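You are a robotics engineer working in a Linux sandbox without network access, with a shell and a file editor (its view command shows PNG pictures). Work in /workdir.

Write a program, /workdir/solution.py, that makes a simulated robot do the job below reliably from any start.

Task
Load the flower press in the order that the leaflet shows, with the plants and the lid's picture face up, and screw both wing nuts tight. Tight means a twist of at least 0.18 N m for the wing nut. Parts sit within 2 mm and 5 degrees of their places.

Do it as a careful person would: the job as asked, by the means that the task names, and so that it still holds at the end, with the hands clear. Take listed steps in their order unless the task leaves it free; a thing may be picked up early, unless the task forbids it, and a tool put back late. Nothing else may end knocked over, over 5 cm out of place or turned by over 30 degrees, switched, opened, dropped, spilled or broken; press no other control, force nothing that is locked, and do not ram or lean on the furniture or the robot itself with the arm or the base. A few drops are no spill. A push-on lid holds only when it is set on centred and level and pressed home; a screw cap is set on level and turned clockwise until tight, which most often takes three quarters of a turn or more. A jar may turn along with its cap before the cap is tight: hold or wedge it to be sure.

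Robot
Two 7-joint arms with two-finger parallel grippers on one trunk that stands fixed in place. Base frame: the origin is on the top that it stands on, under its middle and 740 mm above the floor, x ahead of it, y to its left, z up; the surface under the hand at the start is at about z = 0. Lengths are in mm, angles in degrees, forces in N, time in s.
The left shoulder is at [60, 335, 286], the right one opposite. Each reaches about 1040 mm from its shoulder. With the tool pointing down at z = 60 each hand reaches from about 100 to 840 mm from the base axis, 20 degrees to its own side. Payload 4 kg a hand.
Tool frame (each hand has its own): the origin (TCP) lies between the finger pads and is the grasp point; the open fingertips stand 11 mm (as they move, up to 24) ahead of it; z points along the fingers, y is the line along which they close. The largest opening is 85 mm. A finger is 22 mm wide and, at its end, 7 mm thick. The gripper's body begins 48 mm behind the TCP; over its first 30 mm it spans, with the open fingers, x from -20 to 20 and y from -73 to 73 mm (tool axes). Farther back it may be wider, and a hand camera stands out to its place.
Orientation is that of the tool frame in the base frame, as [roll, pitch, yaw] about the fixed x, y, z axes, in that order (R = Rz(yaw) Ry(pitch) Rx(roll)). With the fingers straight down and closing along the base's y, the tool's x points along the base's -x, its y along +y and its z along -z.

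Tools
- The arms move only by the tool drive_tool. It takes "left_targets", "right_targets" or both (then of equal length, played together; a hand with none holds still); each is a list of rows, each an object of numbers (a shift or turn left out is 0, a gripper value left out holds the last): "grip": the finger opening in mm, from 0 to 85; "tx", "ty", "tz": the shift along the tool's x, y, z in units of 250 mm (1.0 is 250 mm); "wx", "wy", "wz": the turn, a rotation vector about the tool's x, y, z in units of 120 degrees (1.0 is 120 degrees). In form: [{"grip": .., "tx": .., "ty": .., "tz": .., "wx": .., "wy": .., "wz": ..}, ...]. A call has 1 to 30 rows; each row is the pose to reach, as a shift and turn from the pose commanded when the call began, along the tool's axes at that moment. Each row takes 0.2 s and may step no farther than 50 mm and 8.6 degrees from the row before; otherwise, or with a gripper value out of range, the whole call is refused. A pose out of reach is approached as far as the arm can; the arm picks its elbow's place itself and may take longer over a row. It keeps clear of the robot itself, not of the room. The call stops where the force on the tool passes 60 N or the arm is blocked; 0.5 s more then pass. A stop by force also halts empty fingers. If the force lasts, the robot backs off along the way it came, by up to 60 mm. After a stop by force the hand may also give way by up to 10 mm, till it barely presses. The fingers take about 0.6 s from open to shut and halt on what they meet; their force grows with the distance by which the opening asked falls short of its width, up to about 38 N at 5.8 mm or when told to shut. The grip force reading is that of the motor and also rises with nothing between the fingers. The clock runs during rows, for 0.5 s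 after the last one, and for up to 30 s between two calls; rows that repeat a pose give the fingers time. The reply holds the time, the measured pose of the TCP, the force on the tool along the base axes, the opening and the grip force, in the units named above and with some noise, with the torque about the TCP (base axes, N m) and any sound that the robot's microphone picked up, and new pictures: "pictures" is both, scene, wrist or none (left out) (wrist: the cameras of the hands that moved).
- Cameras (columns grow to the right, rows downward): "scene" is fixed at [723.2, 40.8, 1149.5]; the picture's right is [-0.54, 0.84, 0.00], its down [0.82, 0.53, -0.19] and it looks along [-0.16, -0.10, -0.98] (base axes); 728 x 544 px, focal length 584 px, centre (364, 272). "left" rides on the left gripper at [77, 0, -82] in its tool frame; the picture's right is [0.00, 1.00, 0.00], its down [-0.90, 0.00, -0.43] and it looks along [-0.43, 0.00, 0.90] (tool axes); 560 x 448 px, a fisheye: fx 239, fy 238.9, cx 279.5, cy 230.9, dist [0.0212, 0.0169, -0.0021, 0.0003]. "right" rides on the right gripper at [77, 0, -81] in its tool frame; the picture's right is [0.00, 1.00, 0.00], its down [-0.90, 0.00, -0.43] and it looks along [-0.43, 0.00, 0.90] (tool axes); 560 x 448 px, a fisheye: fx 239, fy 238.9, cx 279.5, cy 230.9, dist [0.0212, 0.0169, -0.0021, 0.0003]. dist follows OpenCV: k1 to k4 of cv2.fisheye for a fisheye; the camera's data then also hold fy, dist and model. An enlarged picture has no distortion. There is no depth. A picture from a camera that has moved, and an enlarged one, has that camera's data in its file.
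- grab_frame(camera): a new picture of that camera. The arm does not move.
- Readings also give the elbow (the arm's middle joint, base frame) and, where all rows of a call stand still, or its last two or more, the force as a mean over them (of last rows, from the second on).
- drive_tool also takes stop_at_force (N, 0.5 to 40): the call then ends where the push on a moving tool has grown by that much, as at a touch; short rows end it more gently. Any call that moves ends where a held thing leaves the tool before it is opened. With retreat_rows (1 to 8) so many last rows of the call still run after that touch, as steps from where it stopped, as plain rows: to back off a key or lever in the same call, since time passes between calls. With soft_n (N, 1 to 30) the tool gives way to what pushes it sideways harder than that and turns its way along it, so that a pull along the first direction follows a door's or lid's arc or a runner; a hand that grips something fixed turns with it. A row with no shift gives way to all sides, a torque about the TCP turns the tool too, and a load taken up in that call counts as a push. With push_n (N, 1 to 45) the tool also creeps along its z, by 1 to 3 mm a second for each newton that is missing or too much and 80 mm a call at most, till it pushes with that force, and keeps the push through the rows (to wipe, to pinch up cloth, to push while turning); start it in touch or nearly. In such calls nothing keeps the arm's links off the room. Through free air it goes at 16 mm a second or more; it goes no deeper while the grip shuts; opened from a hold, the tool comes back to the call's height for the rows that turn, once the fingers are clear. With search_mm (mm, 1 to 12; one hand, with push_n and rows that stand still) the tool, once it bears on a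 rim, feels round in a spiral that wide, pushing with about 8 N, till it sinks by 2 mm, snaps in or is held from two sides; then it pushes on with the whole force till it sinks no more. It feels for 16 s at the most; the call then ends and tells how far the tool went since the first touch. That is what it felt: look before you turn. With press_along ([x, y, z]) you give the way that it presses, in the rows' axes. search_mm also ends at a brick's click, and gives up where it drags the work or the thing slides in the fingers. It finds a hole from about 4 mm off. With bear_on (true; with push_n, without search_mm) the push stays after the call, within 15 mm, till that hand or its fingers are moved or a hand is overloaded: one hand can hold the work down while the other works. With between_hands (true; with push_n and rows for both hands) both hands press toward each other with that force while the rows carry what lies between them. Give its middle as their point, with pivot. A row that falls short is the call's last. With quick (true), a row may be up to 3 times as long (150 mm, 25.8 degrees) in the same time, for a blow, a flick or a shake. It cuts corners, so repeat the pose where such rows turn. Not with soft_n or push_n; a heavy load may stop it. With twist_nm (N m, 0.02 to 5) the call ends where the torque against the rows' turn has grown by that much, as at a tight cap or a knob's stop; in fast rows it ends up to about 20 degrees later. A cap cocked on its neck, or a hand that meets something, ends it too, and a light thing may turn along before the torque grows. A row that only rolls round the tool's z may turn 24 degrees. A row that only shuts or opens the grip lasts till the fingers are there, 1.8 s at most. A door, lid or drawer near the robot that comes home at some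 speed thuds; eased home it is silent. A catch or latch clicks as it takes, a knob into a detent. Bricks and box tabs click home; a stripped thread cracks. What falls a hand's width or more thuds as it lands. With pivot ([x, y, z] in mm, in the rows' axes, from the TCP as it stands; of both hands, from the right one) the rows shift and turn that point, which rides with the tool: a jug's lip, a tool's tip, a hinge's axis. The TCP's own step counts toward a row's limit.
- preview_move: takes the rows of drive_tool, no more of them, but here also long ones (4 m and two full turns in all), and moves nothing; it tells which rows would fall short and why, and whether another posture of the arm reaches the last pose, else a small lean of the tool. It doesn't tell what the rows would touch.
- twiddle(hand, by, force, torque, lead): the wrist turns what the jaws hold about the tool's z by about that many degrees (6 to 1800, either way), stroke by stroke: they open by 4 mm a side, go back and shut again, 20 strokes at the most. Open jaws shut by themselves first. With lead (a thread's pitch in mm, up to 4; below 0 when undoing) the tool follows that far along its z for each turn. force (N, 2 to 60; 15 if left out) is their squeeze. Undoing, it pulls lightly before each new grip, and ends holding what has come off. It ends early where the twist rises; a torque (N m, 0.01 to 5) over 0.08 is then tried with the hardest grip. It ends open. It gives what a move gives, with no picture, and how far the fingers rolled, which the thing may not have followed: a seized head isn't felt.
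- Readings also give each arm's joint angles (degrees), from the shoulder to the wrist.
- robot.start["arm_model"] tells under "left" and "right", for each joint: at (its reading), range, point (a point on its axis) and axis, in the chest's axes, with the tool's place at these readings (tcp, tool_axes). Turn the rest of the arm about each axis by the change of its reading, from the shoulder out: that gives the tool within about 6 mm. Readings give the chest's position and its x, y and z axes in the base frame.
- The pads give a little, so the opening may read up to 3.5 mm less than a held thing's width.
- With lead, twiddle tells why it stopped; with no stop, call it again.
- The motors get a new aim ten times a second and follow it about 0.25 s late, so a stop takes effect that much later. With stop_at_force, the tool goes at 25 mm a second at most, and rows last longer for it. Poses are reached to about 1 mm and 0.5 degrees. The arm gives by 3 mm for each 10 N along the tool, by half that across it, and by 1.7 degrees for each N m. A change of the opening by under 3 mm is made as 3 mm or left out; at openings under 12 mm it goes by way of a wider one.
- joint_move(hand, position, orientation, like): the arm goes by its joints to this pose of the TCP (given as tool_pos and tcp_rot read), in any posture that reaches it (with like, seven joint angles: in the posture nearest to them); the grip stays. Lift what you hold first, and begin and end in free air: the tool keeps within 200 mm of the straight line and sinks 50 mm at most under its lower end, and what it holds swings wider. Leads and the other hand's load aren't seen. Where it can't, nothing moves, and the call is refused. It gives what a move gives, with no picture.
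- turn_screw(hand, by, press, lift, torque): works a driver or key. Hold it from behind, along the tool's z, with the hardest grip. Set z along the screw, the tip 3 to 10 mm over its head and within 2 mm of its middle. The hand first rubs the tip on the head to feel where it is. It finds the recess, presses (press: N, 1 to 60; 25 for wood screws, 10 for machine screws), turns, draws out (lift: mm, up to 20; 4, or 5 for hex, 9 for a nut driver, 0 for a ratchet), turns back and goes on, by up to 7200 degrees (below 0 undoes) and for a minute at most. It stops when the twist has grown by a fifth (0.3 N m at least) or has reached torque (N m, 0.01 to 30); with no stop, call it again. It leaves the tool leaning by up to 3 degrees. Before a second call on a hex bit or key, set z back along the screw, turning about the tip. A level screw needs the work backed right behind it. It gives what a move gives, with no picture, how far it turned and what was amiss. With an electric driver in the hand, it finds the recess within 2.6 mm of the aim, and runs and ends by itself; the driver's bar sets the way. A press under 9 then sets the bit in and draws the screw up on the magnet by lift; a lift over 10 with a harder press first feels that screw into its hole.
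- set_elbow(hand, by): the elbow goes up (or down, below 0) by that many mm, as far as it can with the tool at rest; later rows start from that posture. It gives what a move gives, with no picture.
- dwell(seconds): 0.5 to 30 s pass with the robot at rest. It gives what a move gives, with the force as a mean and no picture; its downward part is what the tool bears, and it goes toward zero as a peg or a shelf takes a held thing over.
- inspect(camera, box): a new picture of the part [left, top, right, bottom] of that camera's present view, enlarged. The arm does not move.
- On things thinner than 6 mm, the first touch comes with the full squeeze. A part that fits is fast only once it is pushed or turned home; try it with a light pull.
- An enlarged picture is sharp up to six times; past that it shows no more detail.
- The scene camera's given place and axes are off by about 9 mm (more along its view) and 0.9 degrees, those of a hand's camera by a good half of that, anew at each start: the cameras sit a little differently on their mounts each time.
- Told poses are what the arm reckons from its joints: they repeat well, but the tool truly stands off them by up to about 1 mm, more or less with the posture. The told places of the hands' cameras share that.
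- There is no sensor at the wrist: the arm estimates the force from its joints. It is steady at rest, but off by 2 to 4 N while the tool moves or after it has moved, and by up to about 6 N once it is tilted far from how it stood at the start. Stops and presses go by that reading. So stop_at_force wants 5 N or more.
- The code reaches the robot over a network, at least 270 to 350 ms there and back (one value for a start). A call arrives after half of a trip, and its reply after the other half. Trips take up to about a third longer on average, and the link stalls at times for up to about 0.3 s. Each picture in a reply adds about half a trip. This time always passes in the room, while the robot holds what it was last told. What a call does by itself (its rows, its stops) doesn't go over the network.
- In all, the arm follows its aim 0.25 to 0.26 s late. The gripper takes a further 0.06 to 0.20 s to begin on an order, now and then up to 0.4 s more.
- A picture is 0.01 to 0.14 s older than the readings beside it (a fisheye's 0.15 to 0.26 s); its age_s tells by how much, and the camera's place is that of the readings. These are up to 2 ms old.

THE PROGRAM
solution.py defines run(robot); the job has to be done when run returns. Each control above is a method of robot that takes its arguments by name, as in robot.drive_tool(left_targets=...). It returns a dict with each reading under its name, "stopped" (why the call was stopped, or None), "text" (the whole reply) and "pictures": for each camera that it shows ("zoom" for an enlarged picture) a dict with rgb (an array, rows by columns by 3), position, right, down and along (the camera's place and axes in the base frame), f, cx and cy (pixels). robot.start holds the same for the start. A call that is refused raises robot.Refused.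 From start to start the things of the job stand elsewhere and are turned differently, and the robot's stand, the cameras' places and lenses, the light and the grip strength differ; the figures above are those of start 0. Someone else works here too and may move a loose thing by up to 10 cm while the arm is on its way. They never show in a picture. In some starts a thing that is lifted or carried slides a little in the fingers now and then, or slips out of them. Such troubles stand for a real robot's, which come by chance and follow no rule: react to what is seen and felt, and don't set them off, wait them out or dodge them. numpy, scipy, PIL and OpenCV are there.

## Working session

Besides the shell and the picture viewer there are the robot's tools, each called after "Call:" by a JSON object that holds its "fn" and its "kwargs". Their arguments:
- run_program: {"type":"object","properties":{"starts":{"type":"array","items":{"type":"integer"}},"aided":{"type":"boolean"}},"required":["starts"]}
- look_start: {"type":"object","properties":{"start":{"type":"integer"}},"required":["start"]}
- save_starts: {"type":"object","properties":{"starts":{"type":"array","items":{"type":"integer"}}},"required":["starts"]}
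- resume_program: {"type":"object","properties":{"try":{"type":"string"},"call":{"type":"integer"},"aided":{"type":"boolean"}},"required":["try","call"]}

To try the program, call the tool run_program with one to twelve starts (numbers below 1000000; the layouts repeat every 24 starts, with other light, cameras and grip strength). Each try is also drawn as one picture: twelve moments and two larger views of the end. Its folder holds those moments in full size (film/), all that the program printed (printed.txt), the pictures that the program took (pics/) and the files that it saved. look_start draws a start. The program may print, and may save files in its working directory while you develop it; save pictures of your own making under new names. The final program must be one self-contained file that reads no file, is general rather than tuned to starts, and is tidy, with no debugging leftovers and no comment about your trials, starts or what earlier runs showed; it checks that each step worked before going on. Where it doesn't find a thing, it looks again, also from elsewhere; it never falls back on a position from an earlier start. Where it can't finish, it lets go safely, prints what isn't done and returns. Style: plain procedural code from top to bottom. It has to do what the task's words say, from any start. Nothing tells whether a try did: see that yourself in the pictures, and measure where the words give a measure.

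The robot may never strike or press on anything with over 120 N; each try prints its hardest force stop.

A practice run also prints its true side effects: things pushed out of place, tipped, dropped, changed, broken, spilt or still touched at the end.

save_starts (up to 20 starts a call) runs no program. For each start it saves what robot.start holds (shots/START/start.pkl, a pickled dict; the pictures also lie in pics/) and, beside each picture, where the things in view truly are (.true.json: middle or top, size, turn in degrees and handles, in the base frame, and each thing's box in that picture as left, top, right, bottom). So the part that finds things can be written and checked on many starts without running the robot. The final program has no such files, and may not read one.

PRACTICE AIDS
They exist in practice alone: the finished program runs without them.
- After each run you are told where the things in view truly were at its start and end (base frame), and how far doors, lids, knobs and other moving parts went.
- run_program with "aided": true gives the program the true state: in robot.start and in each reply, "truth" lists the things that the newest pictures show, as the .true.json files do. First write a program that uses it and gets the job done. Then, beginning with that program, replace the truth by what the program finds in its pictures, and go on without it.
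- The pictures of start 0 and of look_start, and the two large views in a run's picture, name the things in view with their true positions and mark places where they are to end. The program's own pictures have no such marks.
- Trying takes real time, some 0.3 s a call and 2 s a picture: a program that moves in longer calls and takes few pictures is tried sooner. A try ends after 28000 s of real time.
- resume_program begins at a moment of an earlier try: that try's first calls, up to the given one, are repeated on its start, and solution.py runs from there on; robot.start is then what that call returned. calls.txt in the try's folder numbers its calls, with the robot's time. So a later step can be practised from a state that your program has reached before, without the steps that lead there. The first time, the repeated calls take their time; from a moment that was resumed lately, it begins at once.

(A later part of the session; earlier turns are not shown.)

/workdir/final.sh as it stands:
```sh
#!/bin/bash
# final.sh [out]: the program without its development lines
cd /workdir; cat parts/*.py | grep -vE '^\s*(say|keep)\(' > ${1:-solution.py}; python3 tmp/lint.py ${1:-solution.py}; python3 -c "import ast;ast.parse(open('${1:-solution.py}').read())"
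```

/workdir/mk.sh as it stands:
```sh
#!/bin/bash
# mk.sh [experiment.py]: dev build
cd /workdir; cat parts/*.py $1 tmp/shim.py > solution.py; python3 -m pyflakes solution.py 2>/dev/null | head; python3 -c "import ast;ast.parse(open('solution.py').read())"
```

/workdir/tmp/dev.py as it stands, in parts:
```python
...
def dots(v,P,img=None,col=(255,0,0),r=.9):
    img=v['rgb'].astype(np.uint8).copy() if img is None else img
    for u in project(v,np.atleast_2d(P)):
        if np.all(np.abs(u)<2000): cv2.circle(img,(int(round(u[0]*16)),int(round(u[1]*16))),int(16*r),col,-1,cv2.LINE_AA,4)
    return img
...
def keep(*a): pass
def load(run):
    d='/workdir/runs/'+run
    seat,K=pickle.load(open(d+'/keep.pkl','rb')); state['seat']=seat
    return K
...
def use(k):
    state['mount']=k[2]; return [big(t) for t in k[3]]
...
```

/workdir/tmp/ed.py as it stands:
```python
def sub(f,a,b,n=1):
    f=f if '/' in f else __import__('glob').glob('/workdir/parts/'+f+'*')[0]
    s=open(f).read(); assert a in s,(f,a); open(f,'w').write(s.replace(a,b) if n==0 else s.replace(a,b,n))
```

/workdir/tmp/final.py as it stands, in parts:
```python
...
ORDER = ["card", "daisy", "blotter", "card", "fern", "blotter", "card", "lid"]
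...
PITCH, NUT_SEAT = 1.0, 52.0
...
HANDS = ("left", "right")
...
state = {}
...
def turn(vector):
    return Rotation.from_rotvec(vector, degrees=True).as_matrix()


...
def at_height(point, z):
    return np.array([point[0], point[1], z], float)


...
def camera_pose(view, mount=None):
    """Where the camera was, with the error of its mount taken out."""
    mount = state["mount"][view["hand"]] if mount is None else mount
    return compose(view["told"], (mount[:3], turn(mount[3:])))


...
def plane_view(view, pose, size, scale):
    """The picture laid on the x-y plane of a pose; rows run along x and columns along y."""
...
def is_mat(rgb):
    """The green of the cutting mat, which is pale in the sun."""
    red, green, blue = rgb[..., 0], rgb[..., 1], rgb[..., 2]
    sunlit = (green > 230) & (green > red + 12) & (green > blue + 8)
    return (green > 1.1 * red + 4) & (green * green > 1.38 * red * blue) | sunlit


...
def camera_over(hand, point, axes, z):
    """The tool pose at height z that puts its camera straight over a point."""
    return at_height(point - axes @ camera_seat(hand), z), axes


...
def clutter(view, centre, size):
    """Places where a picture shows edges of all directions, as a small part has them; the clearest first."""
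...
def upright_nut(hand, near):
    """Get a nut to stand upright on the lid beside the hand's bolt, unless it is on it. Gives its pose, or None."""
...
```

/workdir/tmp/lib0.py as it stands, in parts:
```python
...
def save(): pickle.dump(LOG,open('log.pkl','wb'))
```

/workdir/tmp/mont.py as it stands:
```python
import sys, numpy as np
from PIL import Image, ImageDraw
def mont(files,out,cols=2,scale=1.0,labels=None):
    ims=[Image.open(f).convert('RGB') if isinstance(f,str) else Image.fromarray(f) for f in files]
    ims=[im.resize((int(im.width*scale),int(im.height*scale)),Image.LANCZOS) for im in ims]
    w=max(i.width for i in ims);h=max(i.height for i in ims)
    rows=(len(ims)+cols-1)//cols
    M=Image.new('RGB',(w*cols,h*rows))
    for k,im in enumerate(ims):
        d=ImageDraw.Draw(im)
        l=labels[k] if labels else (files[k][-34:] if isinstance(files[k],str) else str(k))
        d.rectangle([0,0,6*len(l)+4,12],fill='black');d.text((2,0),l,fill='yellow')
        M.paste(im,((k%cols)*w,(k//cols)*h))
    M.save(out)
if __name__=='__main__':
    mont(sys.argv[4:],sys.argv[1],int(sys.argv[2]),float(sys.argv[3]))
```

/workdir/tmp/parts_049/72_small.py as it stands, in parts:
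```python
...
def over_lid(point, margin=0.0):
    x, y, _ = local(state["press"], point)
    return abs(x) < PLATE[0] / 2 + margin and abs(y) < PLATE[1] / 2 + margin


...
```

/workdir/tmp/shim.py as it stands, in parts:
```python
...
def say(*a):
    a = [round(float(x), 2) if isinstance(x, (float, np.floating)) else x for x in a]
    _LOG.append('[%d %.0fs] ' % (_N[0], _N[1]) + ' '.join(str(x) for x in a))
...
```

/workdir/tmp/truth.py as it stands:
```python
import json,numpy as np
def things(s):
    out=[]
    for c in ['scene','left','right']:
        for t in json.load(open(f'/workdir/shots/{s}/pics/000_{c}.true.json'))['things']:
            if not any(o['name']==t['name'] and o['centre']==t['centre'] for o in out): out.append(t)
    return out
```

```bash
cd /workdir; cat parts/80_screw.py; grep -n "choices = \[" -B3 -A4 parts/70_stack.py; sed -n 575,600p runs/049_start126/calls.txt | cut -c1-120
```

```text
# ---------------------------------------------------------------- screwing a nut on

def hold_press(hand):
    """Take the lid across its width at the hand's own end, leaning away from the other end."""
    park(OTHER[hand])
    for attempt in range(4):
        press, end, axes = state["press"], end_for(hand), leaning(hand, 0)
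        travel(hand, (at_height(place(press, end * 70 * X), 125), axes), 110, grip=72)
        view = look(hand)
        seen = press_in(view, press[0], 120)
        keep("holdview", view)
        # This view shows the long sides well and the ends badly, so the place along the press is kept.
        if seen is not None and np.all(np.abs(local(seen, press[0])[:2]) < (45, 22)):
            press = state["press"] = (place(seen, local(seen, press[0]) * X), seen[1])
            grasp = (at_height(place(press, end * 72 * X), LID_TOP - 9), leaning(hand, 38))
            grasp = backed_off(grasp, tip_reach(PLATE[1]))
            move(hand, (at_height(grasp[0], 125), grasp[1]), raised(grasp, 25), step=20)
            if move(hand, grasp, step=5, stop_at_force=8):
                set_grip(hand, 0)
                if holds(hand, PLATE[1], 2.5):
                    state["holding"].append(hand)
                    return True
            let_go(hand, 72, 70)
        search_press(hand, axes, attempt)
    return False


def start_nut(hand, pose):
    """Take a standing nut by its hub, set it on its bolt and give it a first turn under a light push."""
    if not sight_bolt(hand, 105):
        return False
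    yaw = wrap(yaw_of(hand, down(heading(pose[1][:, 0]))) + 40, 180) - 40
    grasp = (pose[0] + (2.2 + tip_reach(2 * HUB_R)) * Z, facing(hand, yaw))
    held = take_part(hand, "nut", pose, grasp, 2 * HUB_R, False)
    if held is None or not travel(hand, (at_height(bolt_tip(end_for(hand)), 105), grasp[1]), step=15):
        return False
    held = line_up(hand, "nut", held, 5 - 135 * SIDE[hand])
    if held is None:
        return False
    move(hand, raised(state["aim"][hand], -8), step=1, stop_at_force=5)
    say("touch", place(state["pose"][hand], held[0]) - state["tip"])
    tip, (position, axes) = state["tip"], state["aim"][hand]
    spins = [turn(-angle * Z) for angle in np.arange(7.5, 271, 7.5)]
    move(hand, *[(tip + spin @ (position - tip), spin @ axes) for spin in spins], push_n=5, twist_nm=STOP_TWIST)
    say("started", place(state["pose"][hand], held[0]) - state["tip"])
    set_grip(hand, WINGS_CLEAR)
    state["aim"][hand] = state["pose"][hand]
    return True


def stroke_axes(hand, angle):
    """The tool's axes when it has come that far in a clockwise stroke of half a turn."""
    return facing(hand, 28 + SIDE[hand] * (angle - 90))


def stroke_angle(hand, axes):
    """Where in a stroke the fingers lie flat against wings that run along the x of these axes."""
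    return wrap(heading(stroke_axes(hand, 70)[:, 0]) - heading(axes[:, 0]), 180) + 70


def roll_rows(angle, step=12.5):
    return [{"wz": float(part / 120)} for part in np.linspace(0, angle, int(abs(angle) / step) + 2)[1:]]


def play(hand, rows, **options):
    """Run rows that only roll and shift along the tool's z. Tells whether they ran to their end."""
    stopped = note(state["robot"].drive_tool(**{hand + "_targets": rows}, **options))["stopped"]
    goal = compose(state["aim"][hand], (250 * rows[-1].get("tz", 0) * Z, turn(120 * rows[-1].get("wz", 0) * Z)))
    state["aim"][hand] = state["pose"][hand] if stopped else goal
    return not stopped


def standing_nut(views, centre):
    """Find an upright nut in each picture and cross the lines of sight. Gives its pose and the lesser match."""
    fits, weights, aims = [], 0, 0
    for view in views:
        guesses = guess_parts("nut", [view], centre, 12, [0.0], True)[:4]
        fits.append(max((fit_part("nut", [view], pose, spread=(5, 5, 2, 1, 1, 20)) for _, pose in guesses),
                        key=lambda fit: fit[1]))
        middle = middle_of("nut", fits[-1][0])
        ray = unit(middle - camera_pose(view)[0])
        across = np.eye(3) - np.outer(ray, ray)
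        weights, aims = weights + across, aims + across @ middle
    (_, match), (clearest, _) = sorted(fits, key=lambda fit: fit[1])
    return (np.linalg.solve(weights, aims) - MIDDLE["nut"] * Z, turn(heading(clearest[1][:, 0]) * Z)), match


def nut_on_bolt(hand):
    """See the nut on the hand's bolt from two sides. Gives its pose, or None."""
    tip = bolt_tip(end_for(hand))
    travel(hand, (at_height(tip, 107), stroke_axes(hand, 180)), 107, grip=WINGS_CLEAR)
    views = [zoom(hand, tip + 4 * Z, 30)]
    play(hand, roll_rows(-180))
    views.append(zoom(hand, tip + 4 * Z, 30))
    pose, match = standing_nut(views, tip + 4 * Z)
    keep("on", views, pose, "nut")
    say("on bolt", pose[0] - tip, heading(pose[1][:, 0]), lean(pose[1][:, 2]), match)
    return pose if match > 0.4 and pose[0][2] < BOLT_TOP else None


def lasting_twist(hand):
    """Turn a little farther and let go. Gives the twist that the nut held against the resting hand, in N m."""
    rows = roll_rows(6, 2.5)
    play(hand, rows + rows[-1:] * 2)
    loaded = state["moment"][hand][2]
    set_grip(hand, WINGS_CLEAR)
    return loaded - state["moment"][hand][2]


def run_down(hand, pose):
    """Turn a nut by its wings, stroke by stroke, till it stops the hand. Gives the twist that it holds and its turn."""
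    angle, height, turned = stroke_angle(hand, pose[1]), pose[0][2], 0.0
    play(hand, roll_rows(angle))
    settle(hand, (at_height(pose[0], height + 12 + tip_reach(0)), stroke_axes(hand, angle)), 0.7, 2)
    for _ in range(17):
        play(hand, [{"grip": 0.0}, {"tz": 1.5 / 250}])
        if state["width"][hand] < 1.5:
            break
        start = heading(state["pose"][hand][1][:, 0])
        free = play(hand, roll_rows(180 - angle, 12.5 if height > NUT_SEAT + 2.5 else 7.5), twist_nm=STOP_TWIST)
        turned += wrap(start - heading(state["pose"][hand][1][:, 0]) - 90) + 90
        if free:
            sink, back, angle = min(PITCH * (180 - angle) / 360, max(height - NUT_SEAT, 0)), -180, 0
            height -= sink
        else:
            torque = lasting_twist(hand)
            say("stopped", height, torque, state["width"][hand])
            if torque > TIGHT:
                return torque, turned
            angle, sink = stroke_angle(hand, state["pose"][hand][1]), 0
            back = wrap(heading(state["aim"][hand][1][:, 0]) - heading(stroke_axes(hand, angle)[:, 0]) + 90) - 90
        rows = [{"grip": WINGS_CLEAR}] + roll_rows(back)
        play(hand, rows + [dict(rows[-1], tz=(sink - 1.5) / 250)])
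    set_grip(hand, WINGS_CLEAR)
    return 0.0, turned


def tighten(hand):
    """Run the nut down its bolt till it is tight, and see that it sits on the washer. Gives its turn, or None."""
    torque, total = 0.0, 0.0
    for _ in range(4):
        pose = nut_on_bolt(hand)
        if pose is None:
            return None
        if torque > TIGHT and pose[0][2] < NUT_SEAT + 2.6:
            return total
        torque, turned = run_down(hand, pose)
        total += turned
    return None


def add_nut(hand):
    """Screw a nut tight on the bolt on a hand's side, trying again after a miss or a slip."""
    near = None
    for _ in range(7):
        pose = upright_nut(hand, near)
        if pose is None:
            return False
        started = hold_press(OTHER[hand]) and (on_bolt(hand, pose) or start_nut(hand, pose))
        tight = started and tighten(hand) is not None
        put_back(hand)
        release_press()
        if tight:
            return True
        near = pose[0]
    return False


def retighten_nuts():
    """The stack settles under the nuts, so try them in turn till neither gives any more."""
    firm = 0
    for hand in 5 * HANDS:
        turned = tighten(hand) if hold_press(OTHER[hand]) else None
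        say("RETRY", hand, turned)
        release_press()
        firm = firm + 1 if turned is not None and turned < 25 else 0
        if firm == 2:
            return True
    return False
54-    """The best way to take a plate across its width, with the room that it leaves the fingers; or None."""
55-    depth = THICK[kind] + (3.0 if on_block(plate, kind) else -1.5 if kind == "lid" else -1.0)
56-    slope = 90 - lean(plate[1][:, 1])
57:    choices = [((-8, 0, -16, 10, -24, 20, -32, 30), (0, 6, 12, 18, 24)), ((55, -55, 75, -75), (0, 12, 18, 24, -24, -40))]
58-    if len(state["missed"]) % 4 > 1 and not on_block(plate, kind):
59-        # A plate that has dropped between two blocks of a board can only be taken by an end.
60-        choices.insert(0, ((84, -84), (0, 6, 12, 18)))
61-    options = []
575 989.9 s drive_tool
576 991.1 s drive_tool
577 993.4 s drive_tool
578 995.0 s drive_tool
579 996.6 s drive_tool
580 997.8 s drive_tool
581 1000.1 s set_elbow
582 1003.8 s drive_tool
583 1007.0 s drive_tool
584 1010.1 s drive_tool
585 1011.8 s drive_tool
586 1012.1 s grab_frame
587 1012.7 s inspect
588 1015.2 s inspect
589 1017.8 s inspect
590 1020.5 s inspect
591 1023.0 s inspect
592 1026.3 s inspect
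593 1028.9 s inspect
594 1031.6 s inspect
595 1034.3 s inspect
596 1037.2 s inspect
597 1039.9 s inspect
598 1045.8 s drive_tool
599 1046.1 s grab_frame
600 1046.7 s inspect
```

```bash
cd /workdir; cat tmp/dev.py | head -40; python3 - <<'E'
import pickle
k=pickle.load(open('runs/049_start126/keep.pkl','rb')) if False else None
E
cat tmp/shim.py
```

```text
import glob,sys,json,pickle,os
sys.path.insert(0,'/workdir/tmp')
from mont import mont
from truth import things
from PIL import Image
import numpy as np
np.set_printoptions(suppress=True,linewidth=200,precision=2)
src=''.join(open(f).read() for f in sorted(glob.glob('/workdir/parts/*.py')))
open('/workdir/tmp/_all.py','w').write(src)
exec(compile(src,'/workdir/tmp/_all.py','exec'))
state['mount']={h:np.zeros(6) for h in ('left','right','scene')}
state['models']={k:part_model(k) for k in MIDDLE}
def loadpic(path,hand):
    d=json.load(open(path[:-4]+'.json')); d['rgb']=np.array(Image.open(path).convert('RGB'))
    return make_view(d,hand)
def dots(v,P,img=None,col=(255,0,0),r=.9):
    img=v['rgb'].astype(np.uint8).copy() if img is None else img
    for u in project(v,np.atleast_2d(P)):
        if np.all(np.abs(u)<2000): cv2.circle(img,(int(round(u[0]*16)),int(round(u[1]*16))),int(16*r),col,-1,cv2.LINE_AA,4)
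    return img
def say(*a): print(*[round(float(x),2) if isinstance(x,(float,np.floating)) else x for x in a])
def keep(*a): pass
def load(run):
    d='/workdir/runs/'+run
    seat,K=pickle.load(open(d+'/keep.pkl','rb')); state['seat']=seat
    return K
def big(t):
    if isinstance(t,dict) and 'rgb' in t: return dict(t,rgb=cv2.imdecode(t['rgb'],1).astype(np.float32))
    if isinstance(t,list): return [big(u) for u in t]
    return t
def use(k):
    state['mount']=k[2]; return [big(t) for t in k[3]]
def u8(v): return np.clip(v['rgb'] if isinstance(v,dict) else v,0,255).astype(np.uint8)

# ---- dev shim
import pickle, traceback
np.set_printoptions(suppress=True, linewidth=200, precision=2)
_LOG = []
_KEEP = []
def say(*a):
    a = [round(float(x), 2) if isinstance(x, (float, np.floating)) else x for x in a]
    _LOG.append('[%d %.0fs] ' % (_N[0], _N[1]) + ' '.join(str(x) for x in a))
_N = [0, 0.0]
def keep(tag, *things):
    def small(t):
        if isinstance(t, dict) and 'rgb' in t:
            return dict(t, rgb=cv2.imencode('.png', t['rgb'].astype(np.uint8))[1])
        if isinstance(t, list): return [small(u) for u in t]
        return t
    _KEEP.append((tag, _N[0], {h: m.copy() for h, m in state['mount'].items()}, [small(t) for t in things]))
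class _Spy:
    def __init__(s, r): s._r = r; s.start = r.start; s.Refused = r.Refused
    def __getattr__(s, name):
        f = getattr(s._r, name)
        def g(**kw):
            r = f(**kw); _N[0] += 1
            if 'time_s' in r: _N[1] = r['time_s']
            if 'truth' in r: state['truth'] = r['truth']
            if 'left_tool_pos' in r:
                hs = [h for h in HANDS if h + '_targets' in kw or kw.get('hand') == h] or HANDS
                extra = {k: v for k, v in kw.items() if not k.endswith('_targets')}
                for h in hs:
                    _LOG.append('   #%d %s %s %s %s F%s M%s w%s/%s J%s %s %s' % (_N[0], name[:5], h[0], r[h + '_tool_pos'], r[h + '_tcp_rot'], r[h + '_force'], r[h + '_moment'], r[h + '_gripper_width'], r[h + '_finger_force'], [int(round(a)) for a in r[h + '_joint angles']], extra or '', r['stopped'] or ''))
                odd = [l for l in r['text'].split('\n') if not l.startswith(('left_', 'right_', 'chest', 'time_s', 'left joints allow', 'right joints allow'))]
                if odd: _LOG.append('   TEXT ' + ' | '.join(odd))
            return r
        return g
_run = run
def run(robot):
    try:
        _run(_Spy(robot))
    except Exception:
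        _LOG.append(traceback.format_exc()); print(traceback.format_exc()[-600:])
    open('log.txt', 'w').write('\n'.join(_LOG) + '\n')
    pickle.dump((state.get('seat'), _KEEP), open('keep.pkl', 'wb'))
```

```bash
cd /workdir; cat > tmp/t20.py <<'E'
from dev import *
K=load('049_start126')
S=[k for k in K if k[0]=='spot' and k[1]>580]
print(S[0][2])
ims=[]
for k in [S[0],S[5]]:
    v,=use(k); print(k[1],camera_pose(v)[0])
    ims.append(dots(v,np.array([284,-216,6.]),r=1.5))
    c=np.array([422,-110,0.]) if k is S[0] else np.array([400,-170,0.])
    P=clutter(v,c,(300,380)); print([(i,p[:2].round()) for i,p in enumerate(P) if p[0]<340])
    rgb,seen,pts=plane_view(v,(at_height(c,12),np.eye(3)),(300,380),1.0)
    m=cv2.blur(is_mat(rgb).astype(np.float32),(51,51))
    for p in P:
        if p[0]<340:
            i,j=np.round(p[:2]-pts[0,0,:2]).astype(int); print(p[:2].round(),round(float(m[i,j]),2))
Image.fromarray(np.hstack(ims)).save('/workdir/tmp/m.png')
E
cd tmp && python3 t20.py
```

```text
{'left': array([ 1.88,  1.57,  8.31, -0.08,  0.23, -0.2 ]), 'right': array([ 1.86, -2.93,  1.26, -0.4 ,  0.32, -0.42])}
586 [386.16 -89.16 244.7 ]
[(0, array([ 290., -213.])), (10, array([ 319., -274.]))]
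[ 290. -213.] 0.41
[ 319. -274.] 0.15
660 [ 364.15 -148.47  245.09]
[(0, array([ 288., -216.])), (11, array([ 319., -273.])), (12, array([ 250., -169.]))]
[ 288. -216.] 0.4
[ 319. -273.] 0.14
[ 250. -169.] 0.0
```

View /workdir/tmp/m.png

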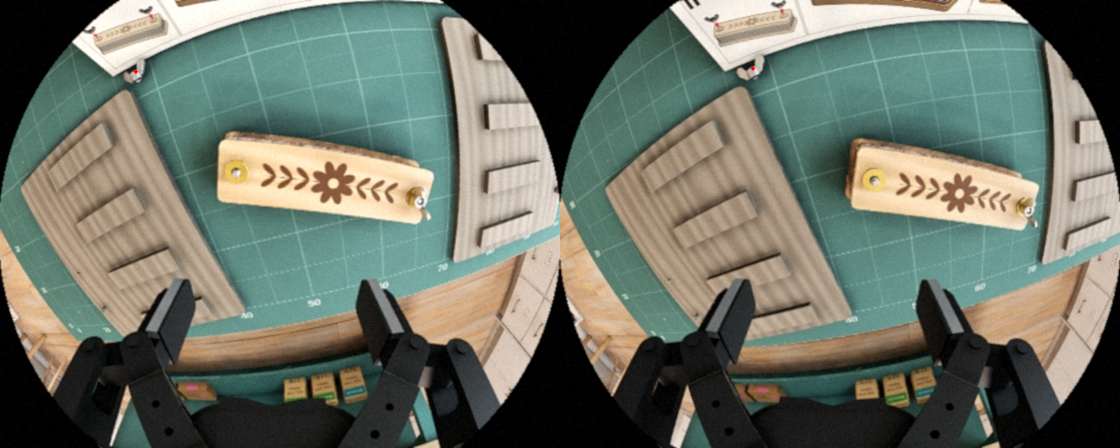

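```bash
cd /workdir; grep -n "height_under\|ground_round\|335\|290" parts/* | cut -c1-170; python3 - <<'E'
import sys; sys.path.insert(0,'tmp')
from truth import things
P=[(t['centre'][0],t['centre'][1]) for s in [0]+list(range(2,26)) for t in things(s) if 'washer' in t['name'] or 'nut' in t['name']]
print(len(P),min(p[0] for p in P),sorted(abs(p[1]) for p in P)[:5], sorted(P)[:5])
E
cat tmp/ed.py
```

```text
parts/30_motion.py:104:    return float(np.linalg.norm(place(pose, -WRIST_BACK * Z) - [60, 335 * SIDE[hand], 286]))
parts/50_plates.py:101:    return point[0] < 335 and abs(point[1] - state["press"][0][1]) < 210
parts/70_stack.py:386:    stations = [(side, x, y * SIDE[side]) for x, y in ((470, 290), (330, 330), (600, 290), (520, 60))
parts/72_small.py:206:        elif point[0] > 335 or abs(point[1]) > 290:
parts/74_grasp.py:5:def ground_round(kind, pose, views):
parts/74_grasp.py:18:def height_under(points, ground):
parts/74_grasp.py:46:    clear = np.cumprod((points[..., 2] > height_under(points, ground) + 0.2).all(axis=1)).sum()
parts/76_washer.py:110:        grasp, touch = washer_grasp(hand, pose, ground_round("washer", pose, views))
parts/78_nut.py:102:        ground = ground_round("nut", pose, views)
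100 382.0 [342.0, 342.0, 343.0, 346.0, 348.0] [(382.0, 343.0), (385.0, 475.0), (387.0, 458.0), (400.0, 372.0), (400.0, 372.0)]
def sub(f,a,b,n=1):
    f=f if '/' in f else __import__('glob').glob('/workdir/parts/'+f+'*')[0]
    s=open(f).read(); assert a in s,(f,a); open(f,'w').write(s.replace(a,b) if n==0 else s.replace(a,b,n))
```

```bash
cd /workdir; python3 - <<'E'
import sys; sys.path.insert(0,'tmp')
from ed import sub
sub('10_head','''PITCH, NUT_SEAT = 1.0, 52.0
''','''PITCH, NUT_SEAT = 1.0, 52.0

# The leaflet leans back toward the robot. Its foot lies within these bounds, and it rises this steeply.
LEAFLET_X, LEAFLET_Y, LEAFLET_SLOPE = 335.0, 290.0, 1.4
''')
sub('50_plates','point[0] < 335 and','point[0] < LEAFLET_X and')
sub('72_small','''    rows, columns = np.nonzero((score > 0.02) & (score == cv2.dilate(score, np.ones((21, 21)))))
''','''    # Where the leaflet may stand, only places with some mat round them count.
    free = (points[..., 0] > LEAFLET_X) | (np.abs(points[..., 1]) > LEAFLET_Y)
    free |= cv2.blur(is_mat(rgb).astype(np.float32), (51, 51)) > 0.25
    rows, columns = np.nonzero(free & (score > 0.02) & (score == cv2.dilate(score, np.ones((21, 21)))))
''')
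sub('72_small','''        elif point[0] > 335 or abs(point[1]) > 290:
''','''        else:
''')
sub('72_small','''    z = 105 if over_lid(centre, 130) else 78
''','''    off_leaflet = np.clip(LEAFLET_X + 65 - centre[0], 0, 65) * (abs(centre[1]) < LEAFLET_Y)
    z = 105 if over_lid(centre, 130) or off_leaflet else 78
''')
sub('72_small','camera_over(hand, centre + axes @ [x, y, 0], axes, z), z, grip=85)','camera_over(hand, centre + off_leaflet * X + axes @ [x, y, 0], axes, z), z, grip=85)')
sub('72_small','(500, 0), (620, 0), (500, 540), (500, -150))]','(500, 0), (620, 0), (500, 540), (500, -150), (380, -100))]')
sub('74_grasp','''"""The height of the ground, or of the loaded press, under each point."""''','''"""The height of the ground, of the loaded press or of the leaflet under each point."""''')
sub('74_grasp','''    return np.maximum(ground[1][cells[..., 0], cells[..., 1]], press)
''','''    foot = min(LEAFLET_X, ground[0][0] - 8)
    leaflet = LEAFLET_SLOPE * (foot - points[..., 0]) * (np.abs(points[..., 1]) < LEAFLET_Y)
    return np.max([ground[1][cells[..., 0], cells[..., 1]], press, leaflet], axis=0)
''')
sub('70_stack','''    choices = [((-8, 0, -16, 10, -24, 20, -32, 30), (0, 6, 12, 18, 24)), ((55, -55, 75, -75), (0, 12, 18, 24, -24, -40))]
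''','''    choices = [((-8, 0, -16, 10, -24, 20, -32, 30), (0, 6, 12, 18, 24)),
               ((55, -55, 75, -75), (0, 12, 18, 24, -24, -40))]
''')
E
./final.sh tmp/x.py; grep -n "press\b.*\[" runs/049_start126/log.txt | tail -3 | cut -c1-150; grep -n "def find_part" -A12 parts/72_small.py; grep -n "def put_back" -A16 parts/*.py | cut -d- -f3-; grep -n "def search_press" -A16 parts/*.py | cut -d- -f3-
```

```text
never called run
['aim', 'busy', 'fitted', 'holding', 'joints', 'lens', 'missed', 'models', 'moment', 'mount', 'plates', 'pose', 'press', 'refusals', 'robot', 'seat', 'shifted', 'squeeze', 'stack', 'taken from', 'tip', 'width']
428:[427 629s]   press? [444.58 -56.16  50.14] 1.0 0.09
230:def find_part(hand, kind, near):
231-    """A loose washer or nut: first where it was last seen, then over the hand's side of the table."""
232-    park(OTHER[hand])
233-    stations = [(x, y * SIDE[hand]) for x, y in ((520, 400), (380, 420), (630, 400), (540, 200), (400, 170),
234-                                                 (500, 0), (620, 0), (500, 540), (500, -150), (380, -100))]
235-    for x, y in ([] if near is None else [near[:2]]) + stations:
236-        found = spot_part(hand, kind, x, y)
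237-        if found is not None:
238-            return found
239-    return None
parts/70_stack.py:252:def put_back(hand):
    """Set what the hand holds, if anything, down where it came from."""
    if gripping(hand):
        opening = state["width"][hand] + 9
        if travel(hand, raised(state["taken from"], 15), 100):
            move(hand, state["taken from"], step=3, stop_at_force=6)
        let_go(hand, opening, 60)


def measure_held(hand, held, kind, closely):
    """Where a plate sits in the fingers now, in the tool's frame, or None if it can't be made out."""
    view = look(hand)
    tool = tool_pose(view)
    best, support = fit_plate([view], compose(tool, held), kind, (5, 3, 1.5, 0.8))
    if support < 0.7:
        for pitch in (0, -5, 5, -10, 10, -17, 17):
            for shift in (0, -10, 10):
parts/65_press.py:59:def search_press(hand, axes, attempt):
    """Look for the press from higher up, past whatever the hand holds."""
    press = state["press"]
    side = (1, -1)[attempt % 2] * np.sign(press[1][0, 1])
    target = place(press, [40 * np.sign(axes[:, 0] @ press[1][:, 0]), 130 * side, 0])
    target[0] = max(target[0], 370)
    travel(hand, camera_over(hand, target, axes, 190 + 20 * attempt), 110)
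    view = look(hand)
    keep("search", view)
    state["press"] = press_in(view, press[0], 160) or press


def measure_press(hand, axes, z, aside):
    """Find both bolt tips past a held plate, with the tool turned so and the camera that far to their side."""
    for attempt in range(4):
        press = state["press"]
        toward = np.sign(axes[:, 0] @ press[1][:, 0])
```

```bash
cd /workdir; cat > tmp/e16.py <<'E'
_begin = begin
def begin(robot):
    class R:
        def __getattr__(s, n): return getattr(robot, n)
    r = R(); r.start = dict(robot.start, pictures={h: robot.grab_frame(camera=h)["pictures"][h] for h in HANDS})
    _begin(r)
def do_job(todo):
    state["mount"] = {'left': np.array([ 1.88,  1.57,  8.31, -0.08,  0.23, -0.2 ]), 'right': np.array([ 1.86, -2.93,  1.26, -0.4 ,  0.32, -0.42])}
    state["press"] = (np.array([444.6, -56.2, 14.0]), turn(68.9 * Z)); state["stack"] = list(ORDER); state["fitted"] = {"washer": [1, -1], "nut": [1]}
    pose = upright_nut("right", np.array([422, -110, 60.]))
    say("RESULT", pose)
E
./mk.sh tmp/e16.py
```

```text
(no output)
```

Call:
{"fn": "resume_program", "kwargs": {"try": "049_start126", "call": 585}}

```text
start 126: the program ran to its end; ended at 1280 s after 125 calls; force stops 0; side effects: none; picture: runs/050_start126/film.png
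truly, at the start (base frame, mm): flower press base middle [445.0, -56.0, 30.0], turned 70.0 degrees; corrugated card middle [424.0, -327.0, 20.0], turned 96.0 degrees; daisy sheet middle [587.0, -309.0, 20.0], turned 96.0 degrees; blotter middle [342.0, -336.0, 20.0], turned 96.0 degrees; corrugated card middle [578.0, 213.0, 20.0], turned 90.0 degrees; fern sheet middle [414.0, 213.0, 20.0], turned 90.0 degrees; blotter middle [496.0, 213.0, 20.0], turned 90.0 degrees; corrugated card middle [505.0, -318.0, 20.0], turned 96.0 degrees; press lid middle [332.0, 213.0, 24.0], turned 90.0 degrees; brass washer middle [563.0, -446.0, 20.0], turned 96.0 degrees; brass washer middle [540.0, 346.0, 20.0], turned 90.0 degrees; wing nut middle [497.0, -473.0, 15.0], turned -76.0 degrees; wing nut middle [424.0, 359.0, 16.0], turned -97.0 degrees; daisy sheet board middle [467.0, -350.0, 11.0], turned 96.0 degrees; fern sheet board middle [455.0, 240.0, 11.0], turned 90.0 degrees; flower press leaflet middle [180.0, -32.0, 133.0], turned 89.0 degrees
truly, at the end (base frame, mm): flower press base middle [446.0, -56.0, 30.0], turned 68.0 degrees; corrugated card middle [446.0, -57.0, 16.0], turned 68.0 degrees; daisy sheet middle [446.0, -57.0, 19.0], turned 68.0 degrees; blotter middle [446.0, -57.0, 22.0], turned 68.0 degrees; corrugated card middle [446.0, -57.0, 36.0], turned 69.0 degrees; fern sheet middle [447.0, -56.0, 29.0], turned 68.0 degrees; blotter middle [447.0, -57.0, 32.0], turned 68.0 degrees; corrugated card middle [446.0, -57.0, 26.0], turned 68.0 degrees; press lid middle [446.0, -57.0, 44.0], turned 69.0 degrees; brass washer middle [416.0, -133.0, 51.0], turned 77.0 degrees; brass washer middle [476.0, 20.0, 51.0], turned 90.0 degrees; wing nut middle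 [415.0, -101.0, 59.0], turned -163.0 degrees; wing nut middle [477.0, 20.0, 62.0], turned -167.0 degrees; daisy sheet board middle [475.0, -339.0, 11.0], turned 95.0 degrees; fern sheet board middle [455.0, 240.0, 11.0], turned 90.0 degrees
Not done: card, daisy, blotter, card, fern, blotter, card, lid, left washer, right washer, left nut, right nut, last check of the nuts.
```

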